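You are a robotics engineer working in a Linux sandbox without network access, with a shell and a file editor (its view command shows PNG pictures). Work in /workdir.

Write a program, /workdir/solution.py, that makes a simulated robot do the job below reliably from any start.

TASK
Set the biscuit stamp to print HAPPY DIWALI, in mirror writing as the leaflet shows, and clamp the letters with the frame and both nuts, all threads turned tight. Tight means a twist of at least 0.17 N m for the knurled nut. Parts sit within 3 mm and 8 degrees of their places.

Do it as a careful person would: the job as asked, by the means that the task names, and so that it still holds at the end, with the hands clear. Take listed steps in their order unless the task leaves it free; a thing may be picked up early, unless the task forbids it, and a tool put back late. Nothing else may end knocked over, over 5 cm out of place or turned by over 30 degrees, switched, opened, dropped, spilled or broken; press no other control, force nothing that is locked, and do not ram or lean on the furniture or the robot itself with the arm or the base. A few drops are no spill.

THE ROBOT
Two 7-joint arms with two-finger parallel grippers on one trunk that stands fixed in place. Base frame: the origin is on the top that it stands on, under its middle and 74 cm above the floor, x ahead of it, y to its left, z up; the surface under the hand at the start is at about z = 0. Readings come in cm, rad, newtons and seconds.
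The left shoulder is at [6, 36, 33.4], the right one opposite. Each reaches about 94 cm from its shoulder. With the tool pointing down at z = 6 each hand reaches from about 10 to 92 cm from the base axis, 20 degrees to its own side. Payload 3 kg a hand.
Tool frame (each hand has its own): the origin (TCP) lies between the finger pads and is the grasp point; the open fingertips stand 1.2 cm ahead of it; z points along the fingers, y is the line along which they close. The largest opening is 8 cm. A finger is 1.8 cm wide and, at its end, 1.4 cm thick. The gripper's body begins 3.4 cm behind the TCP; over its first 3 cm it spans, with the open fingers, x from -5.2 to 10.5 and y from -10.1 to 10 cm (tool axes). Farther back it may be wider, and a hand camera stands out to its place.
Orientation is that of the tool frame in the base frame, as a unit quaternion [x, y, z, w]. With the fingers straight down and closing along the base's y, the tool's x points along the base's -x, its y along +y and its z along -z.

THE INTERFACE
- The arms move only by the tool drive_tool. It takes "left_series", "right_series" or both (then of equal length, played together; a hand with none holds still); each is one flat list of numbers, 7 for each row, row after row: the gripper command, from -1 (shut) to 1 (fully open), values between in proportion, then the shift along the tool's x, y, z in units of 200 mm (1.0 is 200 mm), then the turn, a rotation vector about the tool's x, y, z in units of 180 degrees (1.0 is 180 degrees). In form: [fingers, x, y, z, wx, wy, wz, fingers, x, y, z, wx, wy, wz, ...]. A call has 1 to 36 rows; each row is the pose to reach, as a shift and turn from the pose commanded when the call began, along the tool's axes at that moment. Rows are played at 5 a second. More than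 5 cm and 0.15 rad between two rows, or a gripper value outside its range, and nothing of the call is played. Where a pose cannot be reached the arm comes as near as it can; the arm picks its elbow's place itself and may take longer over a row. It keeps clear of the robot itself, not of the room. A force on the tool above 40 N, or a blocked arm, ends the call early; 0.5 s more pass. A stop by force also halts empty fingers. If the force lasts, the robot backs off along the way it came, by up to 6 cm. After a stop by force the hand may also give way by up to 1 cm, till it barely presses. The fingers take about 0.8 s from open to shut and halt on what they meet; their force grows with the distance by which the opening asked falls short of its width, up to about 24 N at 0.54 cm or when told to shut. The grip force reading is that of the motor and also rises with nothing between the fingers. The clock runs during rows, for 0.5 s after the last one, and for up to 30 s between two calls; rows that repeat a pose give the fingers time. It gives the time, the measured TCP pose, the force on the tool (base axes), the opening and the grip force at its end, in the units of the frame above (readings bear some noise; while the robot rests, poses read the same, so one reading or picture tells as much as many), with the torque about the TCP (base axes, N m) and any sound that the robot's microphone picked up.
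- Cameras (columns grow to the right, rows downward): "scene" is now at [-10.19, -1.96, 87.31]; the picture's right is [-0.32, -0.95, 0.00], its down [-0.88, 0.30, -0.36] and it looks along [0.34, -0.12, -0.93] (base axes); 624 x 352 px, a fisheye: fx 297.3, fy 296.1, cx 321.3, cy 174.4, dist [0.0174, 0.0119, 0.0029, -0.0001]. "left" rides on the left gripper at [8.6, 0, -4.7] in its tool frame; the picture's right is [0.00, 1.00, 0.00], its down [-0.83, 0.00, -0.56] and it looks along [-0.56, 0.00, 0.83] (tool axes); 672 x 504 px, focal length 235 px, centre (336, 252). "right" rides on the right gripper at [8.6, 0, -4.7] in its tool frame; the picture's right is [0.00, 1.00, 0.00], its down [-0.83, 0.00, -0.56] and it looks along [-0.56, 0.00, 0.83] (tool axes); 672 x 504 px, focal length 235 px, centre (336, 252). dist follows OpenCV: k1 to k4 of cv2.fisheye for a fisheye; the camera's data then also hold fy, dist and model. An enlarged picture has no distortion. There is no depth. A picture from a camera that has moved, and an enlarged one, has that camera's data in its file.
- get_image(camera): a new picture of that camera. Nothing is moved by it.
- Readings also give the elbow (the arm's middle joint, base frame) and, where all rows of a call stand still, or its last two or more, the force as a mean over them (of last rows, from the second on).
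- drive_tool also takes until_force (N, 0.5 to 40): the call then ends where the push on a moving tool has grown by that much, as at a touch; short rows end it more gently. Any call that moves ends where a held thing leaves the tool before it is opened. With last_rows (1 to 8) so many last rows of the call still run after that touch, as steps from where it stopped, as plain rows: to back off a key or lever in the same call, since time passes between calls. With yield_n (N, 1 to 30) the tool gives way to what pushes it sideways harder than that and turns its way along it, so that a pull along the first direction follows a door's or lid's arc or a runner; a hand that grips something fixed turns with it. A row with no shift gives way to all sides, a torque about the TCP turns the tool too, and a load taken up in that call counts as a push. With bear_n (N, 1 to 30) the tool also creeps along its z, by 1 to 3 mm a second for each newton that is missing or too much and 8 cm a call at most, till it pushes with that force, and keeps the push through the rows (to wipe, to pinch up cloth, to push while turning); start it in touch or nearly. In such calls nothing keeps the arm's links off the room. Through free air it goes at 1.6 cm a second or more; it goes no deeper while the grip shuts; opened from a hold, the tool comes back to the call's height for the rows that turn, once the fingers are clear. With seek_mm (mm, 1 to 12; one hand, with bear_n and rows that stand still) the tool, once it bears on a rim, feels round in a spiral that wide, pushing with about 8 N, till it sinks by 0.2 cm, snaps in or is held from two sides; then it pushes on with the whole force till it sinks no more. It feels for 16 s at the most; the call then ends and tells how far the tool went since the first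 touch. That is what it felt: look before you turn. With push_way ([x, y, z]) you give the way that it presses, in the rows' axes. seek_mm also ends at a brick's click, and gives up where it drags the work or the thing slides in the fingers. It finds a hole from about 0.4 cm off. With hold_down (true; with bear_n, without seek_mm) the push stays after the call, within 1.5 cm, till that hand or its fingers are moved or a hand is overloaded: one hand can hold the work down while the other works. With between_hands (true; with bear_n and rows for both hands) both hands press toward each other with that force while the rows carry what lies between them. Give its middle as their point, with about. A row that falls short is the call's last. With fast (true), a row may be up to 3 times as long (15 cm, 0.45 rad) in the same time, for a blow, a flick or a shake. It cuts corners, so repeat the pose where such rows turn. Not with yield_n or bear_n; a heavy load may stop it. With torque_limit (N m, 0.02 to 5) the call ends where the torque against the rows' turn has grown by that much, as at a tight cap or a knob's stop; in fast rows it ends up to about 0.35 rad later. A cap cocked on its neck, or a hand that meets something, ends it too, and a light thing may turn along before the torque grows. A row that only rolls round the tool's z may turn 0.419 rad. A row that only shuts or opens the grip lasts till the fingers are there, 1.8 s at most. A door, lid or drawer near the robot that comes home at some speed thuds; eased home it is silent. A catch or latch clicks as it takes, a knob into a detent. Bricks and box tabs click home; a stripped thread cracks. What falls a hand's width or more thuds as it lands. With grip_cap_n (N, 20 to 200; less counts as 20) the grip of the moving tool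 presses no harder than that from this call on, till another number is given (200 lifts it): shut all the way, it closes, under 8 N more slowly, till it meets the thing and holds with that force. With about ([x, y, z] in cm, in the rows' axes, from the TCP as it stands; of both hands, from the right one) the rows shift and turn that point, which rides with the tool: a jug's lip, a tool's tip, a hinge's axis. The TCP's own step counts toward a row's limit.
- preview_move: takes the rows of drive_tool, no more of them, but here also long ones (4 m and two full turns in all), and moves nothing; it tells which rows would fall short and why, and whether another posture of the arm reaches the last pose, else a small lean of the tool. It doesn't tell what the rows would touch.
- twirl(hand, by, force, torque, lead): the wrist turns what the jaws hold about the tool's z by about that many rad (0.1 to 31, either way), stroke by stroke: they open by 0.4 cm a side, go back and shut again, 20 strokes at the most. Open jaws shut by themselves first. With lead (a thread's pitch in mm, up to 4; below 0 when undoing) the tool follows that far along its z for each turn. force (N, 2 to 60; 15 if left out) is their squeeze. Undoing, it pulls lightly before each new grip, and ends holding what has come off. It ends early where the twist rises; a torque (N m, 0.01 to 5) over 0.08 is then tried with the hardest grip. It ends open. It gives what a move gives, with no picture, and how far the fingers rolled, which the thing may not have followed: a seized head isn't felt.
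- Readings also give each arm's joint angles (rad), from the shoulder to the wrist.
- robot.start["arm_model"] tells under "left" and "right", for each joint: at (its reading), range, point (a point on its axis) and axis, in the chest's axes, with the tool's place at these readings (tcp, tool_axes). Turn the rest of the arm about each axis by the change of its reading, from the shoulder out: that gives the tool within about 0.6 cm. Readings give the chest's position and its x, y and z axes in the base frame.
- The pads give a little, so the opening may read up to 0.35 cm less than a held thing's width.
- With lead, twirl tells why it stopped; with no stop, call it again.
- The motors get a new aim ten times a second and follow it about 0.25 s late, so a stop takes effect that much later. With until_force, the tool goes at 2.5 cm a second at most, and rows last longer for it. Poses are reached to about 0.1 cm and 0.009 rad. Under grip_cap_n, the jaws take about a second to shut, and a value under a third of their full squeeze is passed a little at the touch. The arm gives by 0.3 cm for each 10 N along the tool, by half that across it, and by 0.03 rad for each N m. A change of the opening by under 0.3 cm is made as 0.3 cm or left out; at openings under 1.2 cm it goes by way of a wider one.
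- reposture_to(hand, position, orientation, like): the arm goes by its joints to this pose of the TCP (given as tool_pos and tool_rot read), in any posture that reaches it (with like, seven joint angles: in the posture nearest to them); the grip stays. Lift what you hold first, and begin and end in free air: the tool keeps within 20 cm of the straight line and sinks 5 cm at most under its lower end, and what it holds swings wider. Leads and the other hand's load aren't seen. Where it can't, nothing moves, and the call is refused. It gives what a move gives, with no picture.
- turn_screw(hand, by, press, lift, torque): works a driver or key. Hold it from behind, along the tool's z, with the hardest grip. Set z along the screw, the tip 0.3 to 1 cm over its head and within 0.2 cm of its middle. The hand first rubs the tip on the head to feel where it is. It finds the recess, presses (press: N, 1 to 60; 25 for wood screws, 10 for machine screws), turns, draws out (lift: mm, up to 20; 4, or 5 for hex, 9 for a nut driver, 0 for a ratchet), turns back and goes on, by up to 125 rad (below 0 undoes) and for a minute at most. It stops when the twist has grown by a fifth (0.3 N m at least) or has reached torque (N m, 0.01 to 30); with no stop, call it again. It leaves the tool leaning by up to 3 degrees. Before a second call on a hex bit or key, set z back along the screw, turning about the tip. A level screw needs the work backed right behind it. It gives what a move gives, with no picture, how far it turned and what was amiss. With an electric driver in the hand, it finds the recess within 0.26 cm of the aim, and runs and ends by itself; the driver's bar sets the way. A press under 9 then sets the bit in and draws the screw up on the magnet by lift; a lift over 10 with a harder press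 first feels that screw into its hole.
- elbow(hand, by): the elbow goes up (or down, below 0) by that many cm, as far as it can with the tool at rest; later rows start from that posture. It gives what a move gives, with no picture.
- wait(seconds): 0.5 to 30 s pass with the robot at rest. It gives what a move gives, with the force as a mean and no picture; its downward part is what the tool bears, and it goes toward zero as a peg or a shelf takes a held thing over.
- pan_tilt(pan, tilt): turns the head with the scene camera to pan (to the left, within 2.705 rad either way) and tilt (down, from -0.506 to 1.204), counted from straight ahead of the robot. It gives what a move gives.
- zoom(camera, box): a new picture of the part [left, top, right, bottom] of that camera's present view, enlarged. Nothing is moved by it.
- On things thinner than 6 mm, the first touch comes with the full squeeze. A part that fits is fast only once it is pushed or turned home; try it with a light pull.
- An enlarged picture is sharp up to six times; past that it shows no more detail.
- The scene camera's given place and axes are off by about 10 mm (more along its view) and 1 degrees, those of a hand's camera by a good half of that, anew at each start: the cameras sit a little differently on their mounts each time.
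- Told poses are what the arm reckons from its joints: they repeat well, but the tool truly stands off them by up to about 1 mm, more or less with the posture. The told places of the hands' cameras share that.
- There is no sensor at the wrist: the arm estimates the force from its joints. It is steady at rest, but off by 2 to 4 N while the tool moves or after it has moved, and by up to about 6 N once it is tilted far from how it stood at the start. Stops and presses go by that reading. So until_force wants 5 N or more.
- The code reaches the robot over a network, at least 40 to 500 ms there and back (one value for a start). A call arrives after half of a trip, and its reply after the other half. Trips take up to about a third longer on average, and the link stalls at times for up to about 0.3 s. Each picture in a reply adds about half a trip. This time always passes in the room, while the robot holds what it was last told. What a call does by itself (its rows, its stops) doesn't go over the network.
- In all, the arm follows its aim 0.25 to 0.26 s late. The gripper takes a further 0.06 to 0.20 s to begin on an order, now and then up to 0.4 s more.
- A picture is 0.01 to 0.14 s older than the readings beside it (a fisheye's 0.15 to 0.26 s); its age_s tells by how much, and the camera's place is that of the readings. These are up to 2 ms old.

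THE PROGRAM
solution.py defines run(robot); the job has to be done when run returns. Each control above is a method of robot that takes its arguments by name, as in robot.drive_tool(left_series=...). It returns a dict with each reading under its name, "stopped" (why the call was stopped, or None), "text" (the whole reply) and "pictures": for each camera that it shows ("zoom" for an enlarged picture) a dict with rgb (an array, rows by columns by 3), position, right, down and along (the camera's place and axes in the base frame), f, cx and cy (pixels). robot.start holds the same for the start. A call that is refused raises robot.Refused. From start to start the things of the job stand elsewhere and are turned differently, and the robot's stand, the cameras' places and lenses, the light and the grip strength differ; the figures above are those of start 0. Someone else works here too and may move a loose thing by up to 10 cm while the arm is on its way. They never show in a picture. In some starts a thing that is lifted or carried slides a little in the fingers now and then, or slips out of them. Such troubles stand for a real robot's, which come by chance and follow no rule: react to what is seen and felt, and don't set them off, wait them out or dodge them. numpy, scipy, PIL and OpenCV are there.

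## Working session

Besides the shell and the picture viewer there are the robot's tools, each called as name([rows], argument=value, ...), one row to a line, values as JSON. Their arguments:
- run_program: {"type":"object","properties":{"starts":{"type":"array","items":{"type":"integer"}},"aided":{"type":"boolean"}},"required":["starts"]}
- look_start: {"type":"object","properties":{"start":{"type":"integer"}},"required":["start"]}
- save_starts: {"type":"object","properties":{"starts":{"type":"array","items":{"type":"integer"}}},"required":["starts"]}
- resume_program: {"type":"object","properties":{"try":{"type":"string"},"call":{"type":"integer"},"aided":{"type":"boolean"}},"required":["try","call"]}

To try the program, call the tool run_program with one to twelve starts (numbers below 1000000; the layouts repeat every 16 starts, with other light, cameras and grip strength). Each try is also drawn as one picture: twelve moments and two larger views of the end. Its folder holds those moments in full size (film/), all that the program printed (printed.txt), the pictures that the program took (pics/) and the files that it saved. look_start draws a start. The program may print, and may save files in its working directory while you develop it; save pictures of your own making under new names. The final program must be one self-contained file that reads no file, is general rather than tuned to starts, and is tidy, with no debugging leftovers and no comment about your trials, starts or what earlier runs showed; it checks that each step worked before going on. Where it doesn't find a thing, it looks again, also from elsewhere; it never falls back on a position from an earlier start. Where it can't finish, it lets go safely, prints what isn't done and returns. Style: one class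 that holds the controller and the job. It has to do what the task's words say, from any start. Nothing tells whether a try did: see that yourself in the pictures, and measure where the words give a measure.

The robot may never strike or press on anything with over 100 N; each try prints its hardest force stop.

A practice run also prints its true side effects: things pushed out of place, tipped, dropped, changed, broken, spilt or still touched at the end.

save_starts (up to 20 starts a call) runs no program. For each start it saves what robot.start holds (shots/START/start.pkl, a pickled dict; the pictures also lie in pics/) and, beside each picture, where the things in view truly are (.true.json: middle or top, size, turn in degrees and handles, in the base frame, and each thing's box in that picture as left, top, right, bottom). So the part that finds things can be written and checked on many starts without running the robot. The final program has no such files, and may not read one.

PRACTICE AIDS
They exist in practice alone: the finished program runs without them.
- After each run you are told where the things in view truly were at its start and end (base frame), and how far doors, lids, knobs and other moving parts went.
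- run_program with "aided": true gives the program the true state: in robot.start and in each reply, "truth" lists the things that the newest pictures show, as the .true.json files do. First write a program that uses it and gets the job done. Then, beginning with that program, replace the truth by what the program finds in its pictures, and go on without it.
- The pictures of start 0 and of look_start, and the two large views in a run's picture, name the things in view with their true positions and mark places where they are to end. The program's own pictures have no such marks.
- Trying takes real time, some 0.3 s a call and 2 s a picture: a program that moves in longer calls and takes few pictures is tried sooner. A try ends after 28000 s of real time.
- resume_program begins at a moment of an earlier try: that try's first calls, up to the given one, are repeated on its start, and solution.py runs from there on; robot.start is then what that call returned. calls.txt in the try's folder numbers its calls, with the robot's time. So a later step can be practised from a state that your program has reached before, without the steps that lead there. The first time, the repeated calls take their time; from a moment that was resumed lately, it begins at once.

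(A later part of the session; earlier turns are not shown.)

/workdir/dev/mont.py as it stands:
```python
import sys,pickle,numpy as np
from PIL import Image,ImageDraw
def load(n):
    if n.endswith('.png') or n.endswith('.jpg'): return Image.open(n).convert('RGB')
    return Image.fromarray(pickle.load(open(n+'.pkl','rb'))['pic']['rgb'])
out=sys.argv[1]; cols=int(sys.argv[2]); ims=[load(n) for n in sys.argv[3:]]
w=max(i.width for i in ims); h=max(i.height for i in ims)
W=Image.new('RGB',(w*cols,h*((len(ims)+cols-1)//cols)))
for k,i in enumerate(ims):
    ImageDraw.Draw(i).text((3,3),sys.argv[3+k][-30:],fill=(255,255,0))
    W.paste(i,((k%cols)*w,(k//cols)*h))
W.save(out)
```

View /tmp/a.png

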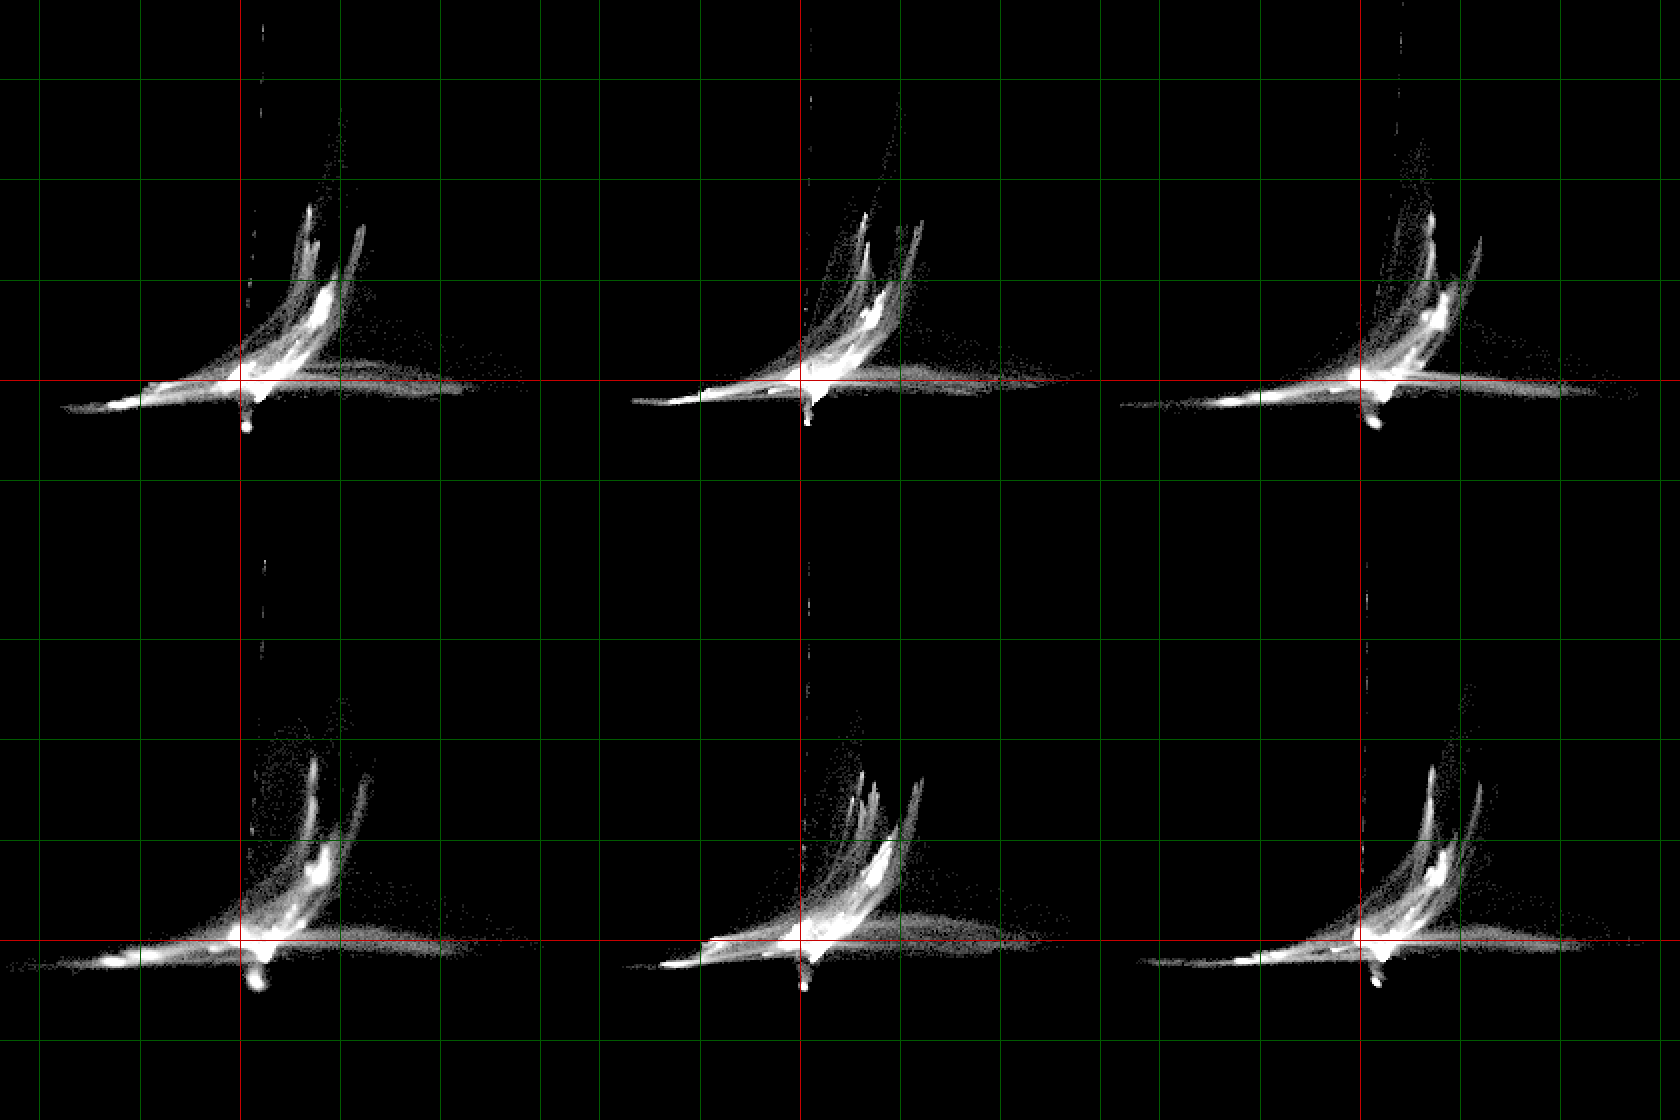

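```bash
cd /workdir; cat > dev/vis.py <<'E'
import numpy as np, cv2, pickle
from types import SimpleNamespace as Rec
from scipy.spatial.transform import Rotation

def pose(at=(0,0,0), turn=(0,0,0)):
    T=np.eye(4); T[:3,:3]=cv2.Rodrigues(np.asarray(turn,float))[0]; T[:3,3]=at; return T
def inv(T):
    out=np.eye(4); out[:3,:3]=T[:3,:3].T; out[:3,3]=-T[:3,:3].T@T[:3,3]; return out
def carry(T,P): return np.asarray(P,float)@T[:3,:3].T+T[:3,3]
def nudge(T,x):
    out=pose(T[:3,3]+x[:3],x[3:6]); out[:3,:3]=out[:3,:3]@T[:3,:3]; return out
def prism(o,z0,z1): 
    o=np.asarray(o,float); return np.stack([np.c_[o,np.full(len(o),z)] for z in (z0,z1)])
def box(x0,x1,y0,y1,z0,z1): return prism([(x0,y0),(x1,y0),(x1,y1),(x0,y1)],z0,z1)
def slab(hx,hy,z0,z1,x=0,y=0): return box(x-hx,x+hx,y-hy,y+hy,z0,z1)
def disc(r,z0,z1,x=0,y=0,n=24):
    a=np.arange(n)*2*np.pi/n; return prism(np.c_[x+r*np.cos(a),y+r*np.sin(a)],z0,z1)
def shape(parts,channel,step):
    P=[];D=[]
    for v in parts:
        for a,b in zip(np.r_[v[0],v[1],v[0]],np.r_[np.roll(v[0],1,0),np.roll(v[1],1,0),v[1]]):
            L=np.linalg.norm(b-a)
            if L<1e-6: continue
            n=max(1,round(L/step)); P.append(a+np.outer((np.arange(n)+.5)/n,b-a)); D.append(np.tile((b-a)/L,(n,1)))
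    return Rec(parts=parts,channel=channel,points=np.vstack(P),along=np.vstack(D))
def project(view,P):
    return P[...,:2]/np.maximum(P[...,2:],0.3)*view.f+view.centre
def paint(view,parts,T,mask=None):
    if mask is None: mask=np.zeros(view.size,np.uint8)
    for v in parts:
        P=carry(T,v.reshape(-1,3))
        if P[:,2].max()>0.5: cv2.fillConvexPoly(mask,cv2.convexHull(np.round(project(view,P)*16).astype(np.int32)),1,shift=4)
    return mask
def sample(img,uv,mode=cv2.INTER_LINEAR):
    uv=uv.astype(np.float32); return cv2.remap(img,uv[...,0],uv[...,1],mode,borderMode=cv2.BORDER_REPLICATE)
def mkview(p,white=None):
    rgb=cv2.GaussianBlur(p['rgb'].astype(np.float32),(0,0),0.8); L=np.log(rgb+6)
    a=L[...,0]-L[...,1]; b=L[...,2]-L[...,1]
    if white is None: white=np.median(a),np.median(b)
    a=a-white[0]; b=b-white[1]
    T=np.eye(4); T[:3,:3]=Rotation.from_matrix(np.c_[p['right'],p['down'],p['along']]).as_matrix(); T[:3,3]=p['position']
    return Rec(rgb=p['rgb'],f=p['f'],centre=np.array([p['cx'],p['cy']])-0.5,size=a.shape,pose=T,told=T,a=a,b=b,red=a+b,teal=-a,wood=-b,brass=-b,any=L,light=L[...,1].copy(),hidden=np.zeros(a.shape,np.uint8))
def outline(view,sh,T,reach):
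    P=carry(T,sh.points); uv=project(view,P); t=project(view,P+0.01*sh.along@T[:3,:3].T)-uv
    n=np.c_[t[:,1],-t[:,0]]/np.maximum(np.linalg.norm(t,axis=1,keepdims=True),1e-9)
    mask=paint(view,sh.parts,T)
    side=sample(mask,uv[:,None]+n[:,None]*np.array([-1.8,1.8])[:,None],cv2.INTER_NEAREST).astype(int)
    n*=np.where(side[:,0]>side[:,1],1,-1)[:,None]
    keep=(side[:,0]!=side[:,1])&(P[:,2]>1)&(uv>3).all(1)&(uv<np.array(view.size[::-1])-4).all(1)
    keep&=sample(view.hidden,uv[None],cv2.INTER_NEAREST)[0]==0
    pts,uv,n=sh.points[keep],uv[keep],n[keep]
    if not len(pts): return pts,n,np.zeros(0),np.zeros(0)
    s=np.arange(-reach-1,reach+2.)
    tang=np.c_[-n[:,1],n[:,0]]
    prof=sum(sample(getattr(view,sh.channel),uv[:,None]+k*tang[:,None]+n[:,None]*s[:,None]) for k in(-1.5,0,1.5))/3
    g=(prof[:,:-2]-prof[:,2:])/2
    if g.ndim==3: g=np.linalg.norm(g,axis=2)/1.7
    g=np.maximum(g,0)
    w=g*np.exp(-0.5*(s[1:-1]/reach)**2)
    k=np.clip(w.argmax(1),1,g.shape[1]-2); r=np.arange(len(k))
    lo,mid,hi=g[r,k-1],g[r,k],g[r,k+1]
    off=s[1:-1][k]+np.clip(0.5*(lo-hi)/np.minimum(lo-2*mid+hi,-1e-6),-1,1)
    return pts,n,(uv*n).sum(1)+off,np.clip((mid-0.008)/0.025,0,1)
def fit(views,shapes,place,sigma,reaches,x=None):
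    sigma=np.asarray(sigma,float); x=np.zeros(len(sigma)) if x is None else x.copy()
    for reach in reaches:
        found=[(v,outline(v,s,place(x,v),reach)) for v in views for s in shapes]
        w0=np.concatenate([e[3] for _,e in found])
        def miss(x): return np.concatenate([(project(v,carry(place(x,v),p))*n).sum(1)-d for v,(p,n,d,_) in found])
        if len(w0)<8: return x,0.0
        r=miss(x); J=np.stack([(miss(x+e*sigma*0.01)-r)/0.01 for e in np.eye(len(x))],1); u=np.zeros(len(x))
        scale=max(0.5,reach/6)
        for k in (3,2,1,1,1):
            w=w0/(1+((r+J@u)/(k*scale))**2)/(2*scale)**2
            u=np.linalg.solve(J.T@(J*w[:,None])+np.eye(len(x)),-J.T@(w*r)-x/sigma)
        x=x+u*sigma; r=r+J@u
    fit.last=(found,r)
    return x,float(np.mean(w0*(abs(r)<1.5)))
def draw(view,items,scale=1):
    im=cv2.resize(view.rgb,None,fx=scale,fy=scale,interpolation=cv2.INTER_CUBIC)
    for sh,T in items:
        p,n,d,w=outline(view,sh,T,3)
        for u,ww in zip(project(view,carry(T,p)),w):
            cv2.circle(im,tuple(np.round(((u+.5)*scale-.5)*8).astype(int)),6,(0,255,0) if ww>.5 else (255,0,255),-1,cv2.LINE_AA,3)
    return im
def load(n): return pickle.load(open(n+'.pkl','rb'))
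MOUNT=np.eye(4); _a=np.radians(34.11)
MOUNT[:3,:3]=np.c_[[0,1,0],[-np.cos(_a),0,-np.sin(_a)],[-np.sin(_a),0,np.cos(_a)]]; MOUNT[:3,3]=[8.6,0,-4.7]
E
python3 - <<'E'
import sys,glob; sys.path.insert(0,'dev')
from vis import *
np.set_printoptions(precision=3,suppress=True,linewidth=160)
# told mount
for s in (0,1,2,3,4,5):
  for h in('left','right'):
    M=[]
    for k in range(3):
        d=load(f'data/{s}/{h}{k}'); v=mkview(d['pic']); T=np.eye(4); T[:3,:3]=Rotation.from_quat(d['read'][h+'_tool_rot']).as_matrix(); T[:3,3]=d['read'][h+'_tool_pos']
        E=inv(MOUNT)@inv(T)@v.pose; M.append(np.r_[(inv(T)@v.pose)[:3,3],Rotation.from_matrix(E[:3,:3]).as_rotvec()])
    print(s,h,np.mean(M,0),np.std(M,0))
E
python3 dev/mont.py /tmp/a.png 3 data/0/left0 data/0/left1 data/0/left2 data/12/right0 data/12/right1 data/12/right2
```

```text
0 left [ 8.596 -0.038 -4.777 -0.001 -0.     0.001] [0.112 0.071 0.006 0.001 0.001 0.002]
0 right [ 8.571  0.024 -4.756 -0.001 -0.001  0.002] [0.034 0.015 0.012 0.001 0.    0.001]
1 left [ 8.559 -0.035 -4.77  -0.002 -0.    -0.001] [0.085 0.051 0.016 0.001 0.001 0.001]
1 right [ 8.59   0.016 -4.755 -0.002 -0.     0.001] [0.021 0.054 0.013 0.001 0.001 0.001]
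2 left [ 8.546 -0.011 -4.766 -0.003 -0.001 -0.   ] [0.04  0.102 0.007 0.001 0.001 0.   ]
2 right [ 8.573 -0.002 -4.806 -0.001 -0.001  0.001] [0.006 0.006 0.027 0.001 0.    0.002]
3 left [ 8.53  -0.033 -4.792 -0.002  0.001 -0.002] [0.08  0.059 0.005 0.001 0.001 0.002]
3 right [ 8.568  0.024 -4.792 -0.002  0.001 -0.   ] [0.022 0.022 0.026 0.002 0.001 0.002]
4 left [ 8.587  0.04  -4.777 -0.002  0.    -0.002] [0.076 0.04  0.016 0.002 0.002 0.001]
4 right [ 8.577  0.003 -4.76  -0.002 -0.     0.001] [0.014 0.008 0.025 0.001 0.002 0.001]
5 left [ 8.598 -0.026 -4.785 -0.002  0.    -0.001] [0.054 0.061 0.01  0.002 0.001 0.003]
5 right [ 8.572 -0.005 -4.771 -0.001 -0.001  0.001] [0.026 0.017 0.004 0.002 0.001 0.001]
```

View /tmp/a.png

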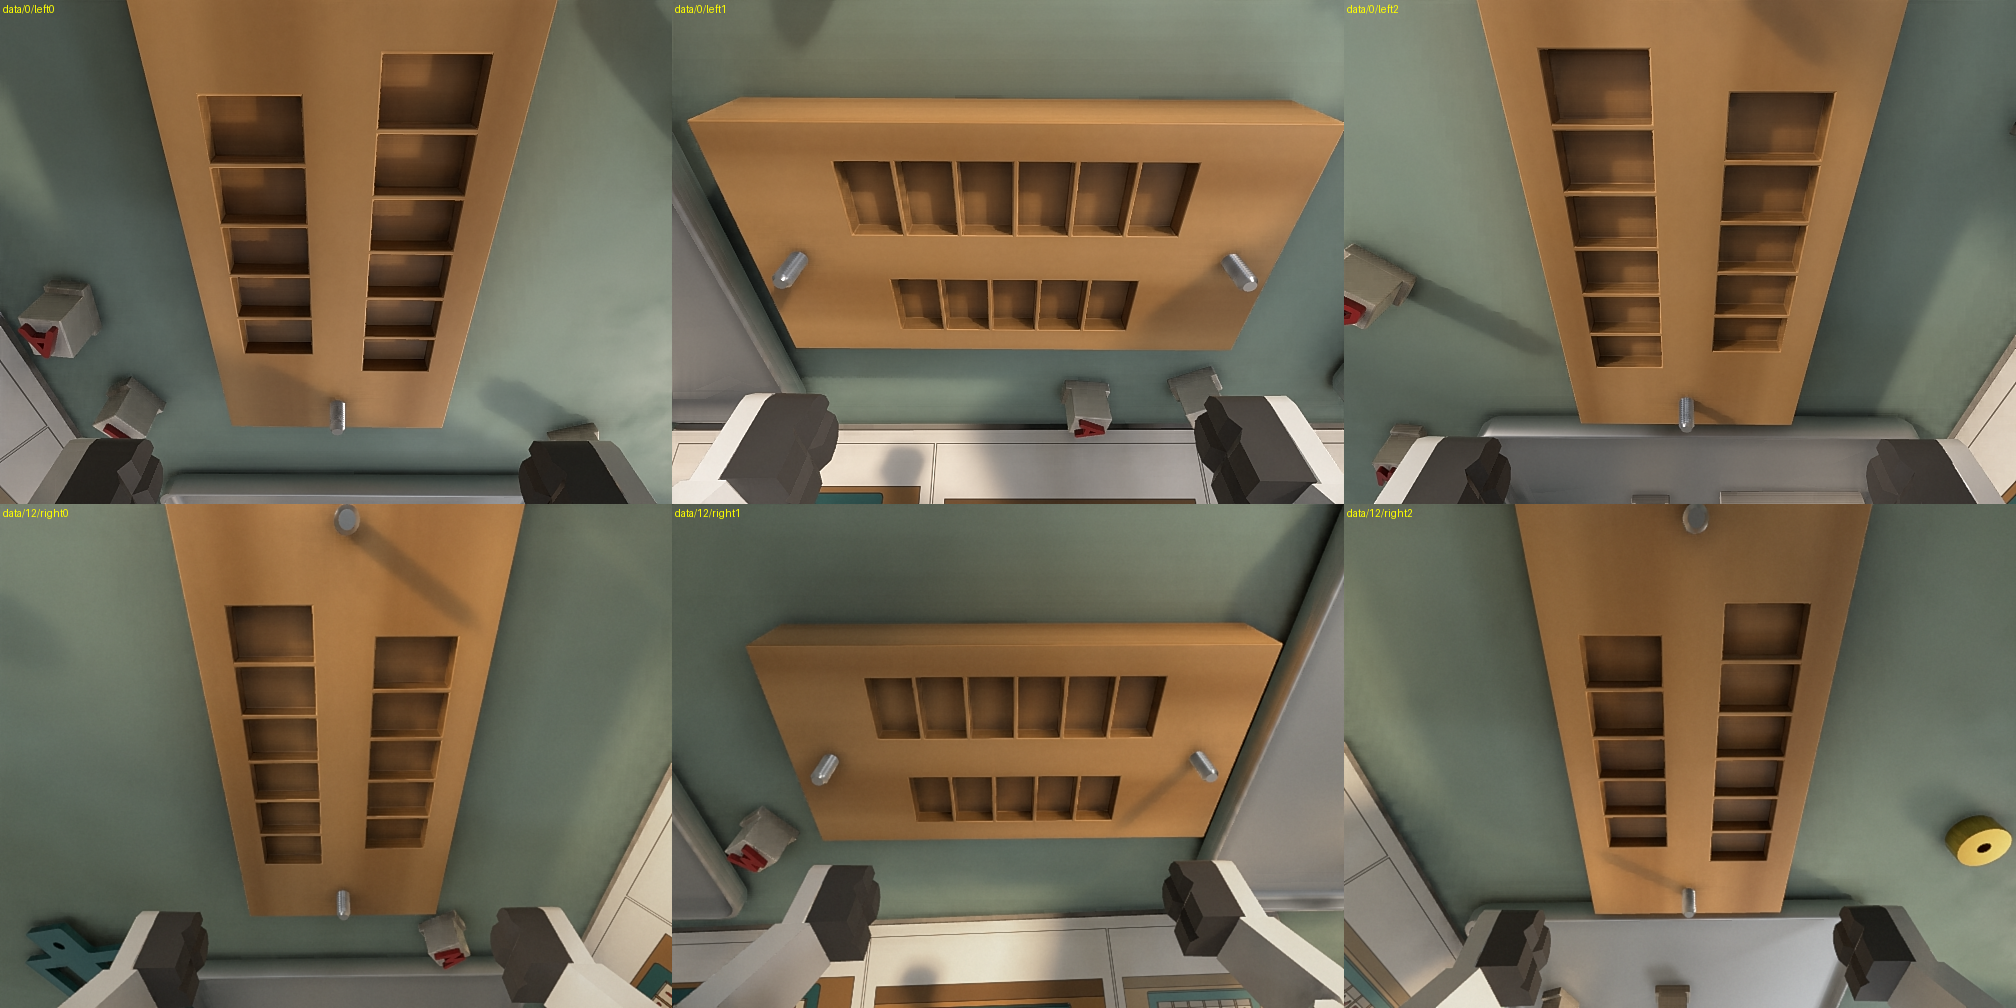

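```bash
cd /workdir; python3 - <<'E'
s=open('dev/vis.py').read()
s=s.replace("def shape(parts,channel,step):","def shape(parts,channel,step,near=False):").replace("channel=channel,points","channel=channel,near=near,points")
s=s.replace("    keep&=sample(view.hidden","    if sh.near: keep&=(np.cross(sh.along,[0,0,1])*(inv(T)[:3,3]-sh.points)).sum(1)>0.3\n    keep&=sample(view.hidden")
s=s.replace("light=L[...,1].copy()","light=L[...,1].copy(),dark=-L[...,1]")
open('dev/vis.py','w').write(s)
E
cat > dev/cal0.py <<'E'
import sys; sys.path.insert(0,'dev')
from vis import *
np.set_printoptions(precision=3,suppress=True,linewidth=170)
SL=[(( 2-i)*1.76,2.2) for i in range(5)]+[((2.5-i)*1.76,-2.2) for i in range(6)]
TOP=2.2
BLOCK=shape([slab(8.8,4.6,0.1,TOP)],'wood',0.25)
RIMS=shape([slab(.8,1.25,TOP,TOP,x,y) for x,y in SL],'dark',0.4,near=True)
def calib(s,h):
    D=[load(f'data/{s}/{h}{k}') for k in range(3)]
    B=[t for t in D[1]['truth'] if t['name']=='stamp block'][0]
    B0=pose([*B['centre'][:2],0],[0,0,np.radians(B['yaw'])])
    V=[mkview(d['pic'],(-.13,-.1)) for d in D]
    place=lambda x,v: inv(v.told@pose(x[6:9],x[9:12]))@nudge(B0,x[:6])
    sg=[.3,.3,.05,.002,.002,.02,.5,.5,.5,.015,.015,.015]
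    x,q=fit(V,[BLOCK],place,sg,[40,30,16,8])
    x,q=fit(V,[BLOCK,RIMS],place,sg,[6,4,3,3],x)
    return x,q,V,place
if __name__=='__main__':
  for s in range(16):
    for h in('left','right'):
        x,q,V,place=calib(s,h); print(s,h,x[:3],x[5].round(4),x[6:9],x[9:],round(q,2),np.median(abs(fit.last[1])).round(2))
        if (s,h)==(12,'right'): cv2.imwrite('/tmp/a.png',np.hstack([draw(v,[(BLOCK,place(x,v)),(RIMS,place(x,v))]) for v in V])[...,::-1])
E
time python3 dev/cal0.py
```

```text
0 left [ 0.01  -0.1    0.017] -0.0121 [-0.078 -0.139  1.778] [-0.002 -0.007  0.002] 0.96 0.33
0 right [-0.04   0.034  0.005] 0.0064 [-0.194 -0.812 -0.243] [ 0.001  0.006 -0.017] 0.9 0.36
1 left [ 0.082 -0.121  0.001] 0.0168 [0.009 0.299 0.606] [-0.006  0.005 -0.009] 0.95 0.18
1 right [-0.005 -0.013 -0.003] -0.0088 [-0.267 -0.17  -0.121] [-0.006 -0.     0.015] 0.98 0.21
2 left [ 0.171 -0.086  0.003] 0.0181 [ 0.124 -0.154  0.441] [ 0.001  0.013 -0.021] 0.92 0.21
2 right [ 0.041 -0.029  0.002] 0.0005 [-0.417 -0.495  0.394] [-0.003  0.012 -0.004] 0.92 0.22
3 left [ 0.064 -0.004 -0.002] -0.0106 [ 0.436  0.029 -0.219] [-0.004  0.001  0.01 ] 0.98 0.15
3 right [-0.011  0.024 -0.001] 0.0125 [ 0.242  0.317 -0.18 ] [-0.003  0.006 -0.015] 0.96 0.17
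4 left [ 0.09  -0.104 -0.001] 0.0046 [ 0.029 -0.387 -0.793] [-0.006  0.002 -0.003] 0.92 0.2
4 right [ 0.062 -0.066 -0.002] 0.0015 [-0.117  0.133 -0.064] [-0.001  0.003 -0.003] 0.96 0.14
5 left [-0.023 -0.094 -0.001] 0.0133 [ 0.283 -0.153  0.043] [ 0.004  0.006 -0.013] 0.94 0.21
5 right [ 0.022  0.015 -0.002] -0.0024 [ 0.043 -0.149 -0.332] [ 0.001 -0.006  0.015] 0.97 0.17
6 left [ 0.029  0.16  -0.002] -0.0116 [ 0.365  0.118 -0.672] [-0.004 -0.009  0.01 ] 0.98 0.3
6 right [-0.    -0.021  0.002] 0.0085 [ 0.123 -0.106 -0.424] [-0.003  0.013 -0.019] 0.98 0.23
7 left [-0.079 -0.047  0.003] -0.0012 [0.415 0.17  0.479] [-0.001 -0.     0.007] 0.98 0.15
7 right [ 0.001 -0.039 -0.001] -0.0062 [ 0.677 -0.356 -0.359] [ 0.002 -0.003 -0.002] 0.98 0.14
8 left [-0.063 -0.07  -0.006] 0.0032 [ 0.004  0.984 -0.008] [-0.007  0.005  0.009] 0.96 0.17
8 right [-0.002  0.083  0.007] 0.0125 [-0.031 -0.37   0.566] [-0.003  0.002  0.   ] 0.94 0.18
9 left [ 0.128 -0.026  0.003] 0.0144 [0.395 0.027 0.319] [-0.     0.008 -0.014] 0.98 0.22
9 right [-0.078  0.019 -0.002] 0.004 [-0.323 -0.23  -0.322] [ 0.001  0.001 -0.006] 0.97 0.24
10 left [ 0.095  0.103 -0.01 ] -0.0082 [-0.27   0.233 -1.03 ] [-0.005 -0.01   0.011] 0.98 0.15
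10 right [-0.022  0.005  0.012] 0.0041 [-0.226 -0.682  0.998] [-0.005 -0.001 -0.001] 0.96 0.18
11 left [-0.148  0.02   0.002] -0.0036 [0.301 0.014 0.349] [ 0.006 -0.012  0.001] 0.93 0.22
11 right [-0.08   0.148  0.005] -0.0053 [-0.02  -0.63  -0.238] [-0.002 -0.008  0.023] 0.87 0.29
12 left [-0.118  0.131  0.007] 0.007 [-0.355  0.143  0.931] [-0.002  0.01  -0.002] 0.95 0.29
12 right [-0.049 -0.032 -0.003] -0.0071 [-0.352 -0.058 -0.459] [0.008 0.004 0.012] 0.95 0.3
13 left [0.109 0.172 0.001] -0.0018 [-0.791 -0.165  0.956] [-0.002  0.007  0.002] 0.94 0.2
13 right [-0.044 -0.054 -0.001] 0.004 [-0.487  0.289  0.009] [-0.012  0.003 -0.006] 0.99 0.19
14 left [ 0.067 -0.011  0.005] 0.0059 [-0.645  0.399  0.807] [ 0.001  0.009 -0.019] 0.98 0.19
14 right [-0.009 -0.009 -0.003] 0.0062 [-0.154 -0.411 -0.544] [-0.011  0.003 -0.007] 0.94 0.19
15 left [ 0.037 -0.124 -0.003] 0.0152 [-0.532  0.036 -0.305] [ 0.006  0.017 -0.008] 0.97 0.17
15 right [-0.083 -0.048  0.004] -0.0108 [-0.481 -0.422  0.069] [ 0.014 -0.01   0.007] 0.91 0.32
real	0m2.793s
user	0m2.771s
sys	0m0.164s
```

```bash
cd /workdir; sed -i 's/    pts,uv,n=sh.points\[keep\],uv\[keep\],n\[keep\]/    outline.keep=keep; pts,uv,n=sh.points[keep],uv[keep],n[keep]/' dev/vis.py; cat > dev/dims.py <<'E'
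import sys; sys.path.insert(0,'dev')
from cal0 import *
def pts_like(parts,ref,step):
    P=[]
    for v,v0 in zip(parts,ref):
        E=lambda v: zip(np.r_[v[0],v[1],v[0]],np.r_[np.roll(v[0],1,0),np.roll(v[1],1,0),v[1]])
        for (a,b),(a0,b0) in zip(E(v),E(v0)):
            L=np.linalg.norm(b0-a0)
            if L<1e-6: continue
            n=max(1,round(L/step)); P.append(a+np.outer((np.arange(n)+.5)/n,b-a))
    return np.vstack(P)
def dimfit(V,Ts,make,d,reaches,sig=(.1,.1,.1,.01,.01,.01),dsig=0.1):
    """make(d)-> list of (parts,channel,step,near); Ts: object poses in base"""
    d=np.array(d,float); d0=d.copy(); nd=len(d); X=np.zeros((len(V),6)); sig=np.array(sig)
    for reach in reaches:
        H=np.zeros((nd+6*len(V),)*2); g=np.zeros(len(H)); spec=make(d); R=[]
        shp=[shape(*s) for s in spec]
        dP=[[ (pts_like(s2[0],s[0],s[2])-sh.points)/1e-3 for s2,s,sh in zip(make(d+1e-3*e),spec,shp)] for e in np.eye(nd)]
        for i,v in enumerate(V):
            for j,sh in enumerate(shp):
                pl=lambda x: inv(v.pose)@nudge(Ts[i],x)
                p,n,t,w=outline(v,sh,pl(X[i]),reach); k=outline.keep
                if not len(p): continue
                m=lambda p,x:(project(v,carry(pl(x),p))*n).sum(1)-t
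                r=m(p,X[i]); R.append(r)
                J=np.stack([(m(p+1e-4*dP[a][j][k],X[i])-r)/1e-4 for a in range(nd)]+[(m(p,X[i]+1e-5*e)-r)/1e-5 for e in np.eye(6)],1)
                w=w/(1+(r/max(.6,reach/4))**2)/max(1,reach/4)**2; ix=np.r_[0:nd,nd+6*i:nd+6*i+6]
                H[np.ix_(ix,ix)]+=J.T@(J*w[:,None]); g[ix]-=J.T@(w*r)
        pr=np.r_[np.full(nd,dsig),np.tile(sig,len(V))]**-2.0
        u=np.linalg.solve(H+np.diag(pr),g-pr*np.r_[d-d0,X.ravel()]); d+=u[:nd]; X+=u[nd:].reshape(-1,6)
    print('dims',d,'med',np.median(abs(np.concatenate(R))).round(2))
    return d,[nudge(T,x) for T,x in zip(Ts,X)],X
def hv(n,E):
    v=mkview(load(n)['pic'],(-.13,-.1)); v.pose=v.told@E; return v
def mount(s,h):
    x=calib(s,h)[0]; return pose(x[6:9],x[9:12])
if __name__=='__main__':
    for S in (range(0,5),range(5,10),range(10,16)):
        V=[];Ts=[]
        for s in S:
            for h in('left','right'):
                x,q,vs,place=calib(s,h)
                for v in vs: v.pose=v.told@pose(x[6:9],x[9:12]); V.append(v); Ts.append(v.pose@place(x,v))
        def mk(d):
            SL=[((2-i)*d[0],d[1]) for i in range(5)]+[((2.5-i)*d[0],-d[1]) for i in range(6)]
            return [([slab(8.8,d[5],d[4],TOP)],'wood',.25,False),([slab(d[2],d[3],TOP,TOP,x,y) for x,y in SL],'dark',.4,True)]
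        dimfit(V,Ts,mk,[1.76,2.2,.8,1.25,.1,4.6],[4,3,3,3])
    # frame
    E=mount(2,'right')
    V=[hv('runs/005_start2/'+n,E) for n in('f0','f1','f2','f3','f4')]
    def mk(d):
        t,xo,xw,y0,y1,ye,fx,fy,fz,yo=d
        P=[slab(xo,y0,0,t),slab(fx,fy,t,fz)]
        for s in(1,-1): P+=[box(-xo,xo,*sorted((s*y1,s*yo)),0,t),box(*sorted((s*xw,s*xo)),-yo,yo,0,t),box(*sorted((s*xw,s*8.6)),-ye,ye,0,t)]
        return [(P,'teal',.25,False)]
    d,Ts,X=dimfit(V,[pose([44.8,-18.8,1.6],[0,0,-np.pi/2])]*5,mk,[.4,6.2,5.3,1.15,3.25,1.5,1.6,.45,1.4,4.2],[30,20,12,8,5,3,3,3]); print(X)
    sh=shape(*mk(d)[0]); ims=[draw(v,[(sh,inv(v.pose)@T)]) for v,T in zip(V,Ts)]
    v=hv('runs/005_start2/n0',E); V=[v,hv('runs/005_start2/n1',E)]
    mk=lambda d:[([disc(1.25,0,d[0],n=32)],'brass',.3,False)]
    d,Ts,X=dimfit(V,[pose([29.6,-10.3,.4])]*2,mk,[1.05],[30,20,12,8,5,3,3,3]); print(X)
    ims.append(draw(V[0],[(shape(*mk(d)[0]),inv(V[0].pose)@Ts[0])]))
    cv2.imwrite('/tmp/a.png',np.vstack([np.hstack(ims[:3]),np.hstack(ims[3:])])[...,::-1])
    E=mount(0,'right'); V=[hv('runs/003_start0/'+n,E) for n in('d0','d1','d2')]
    mk=lambda d:[([slab(d[0],1.2,0,d[1]),slab(d[0],d[2],d[1],d[3])],'any',.1,False)]
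    d,Ts,X=dimfit(V,[pose([26.2,-4.2,0],[0,0,np.radians(49)])]*3,mk,[.75,.6,.95,2.1],[20,12,8,5,3,3,3]); print(X)
    cv2.imwrite('/tmp/b.png',np.hstack([draw(v,[(shape(*mk(d)[0]),inv(v.pose)@T)]) for v,T in zip(V,Ts)])[...,::-1])
E
python3 dev/dims.py
```

```text
dims [ 1.758  2.212  0.805  1.236 -0.168  4.593] med 0.16
dims [ 1.758  2.205  0.802  1.24  -0.146  4.593] med 0.15
dims [ 1.756  2.209  0.805  1.236 -0.168  4.59 ] med 0.18
dims [0.399 6.191 5.351 1.14  3.26  1.469 1.551 0.441 1.361 4.189] med 0.35
[[-0.046  0.069 -0.222 -0.    -0.009  0.007]
 [-0.023  0.013 -0.222  0.002 -0.001  0.008]
 [-0.159  0.005 -0.083  0.001  0.008  0.008]
 [-0.025  0.011 -0.183  0.     0.     0.008]
 [ 0.044  0.047 -0.177  0.002  0.001  0.008]]
dims [0.893] med 0.79
[[ 0.066  0.005 -0.145  0.009 -0.01  -0.001]
 [-0.02  -0.007 -0.374  0.003 -0.006 -0.011]]
dims [0.741 0.575 0.913 2.206] med 0.45
[[-0.031  0.068 -0.165  0.002  0.007  0.02 ]
 [-0.07   0.028 -0.095 -0.004  0.002  0.008]
 [-0.122  0.025 -0.099  0.007 -0.016  0.018]]
```

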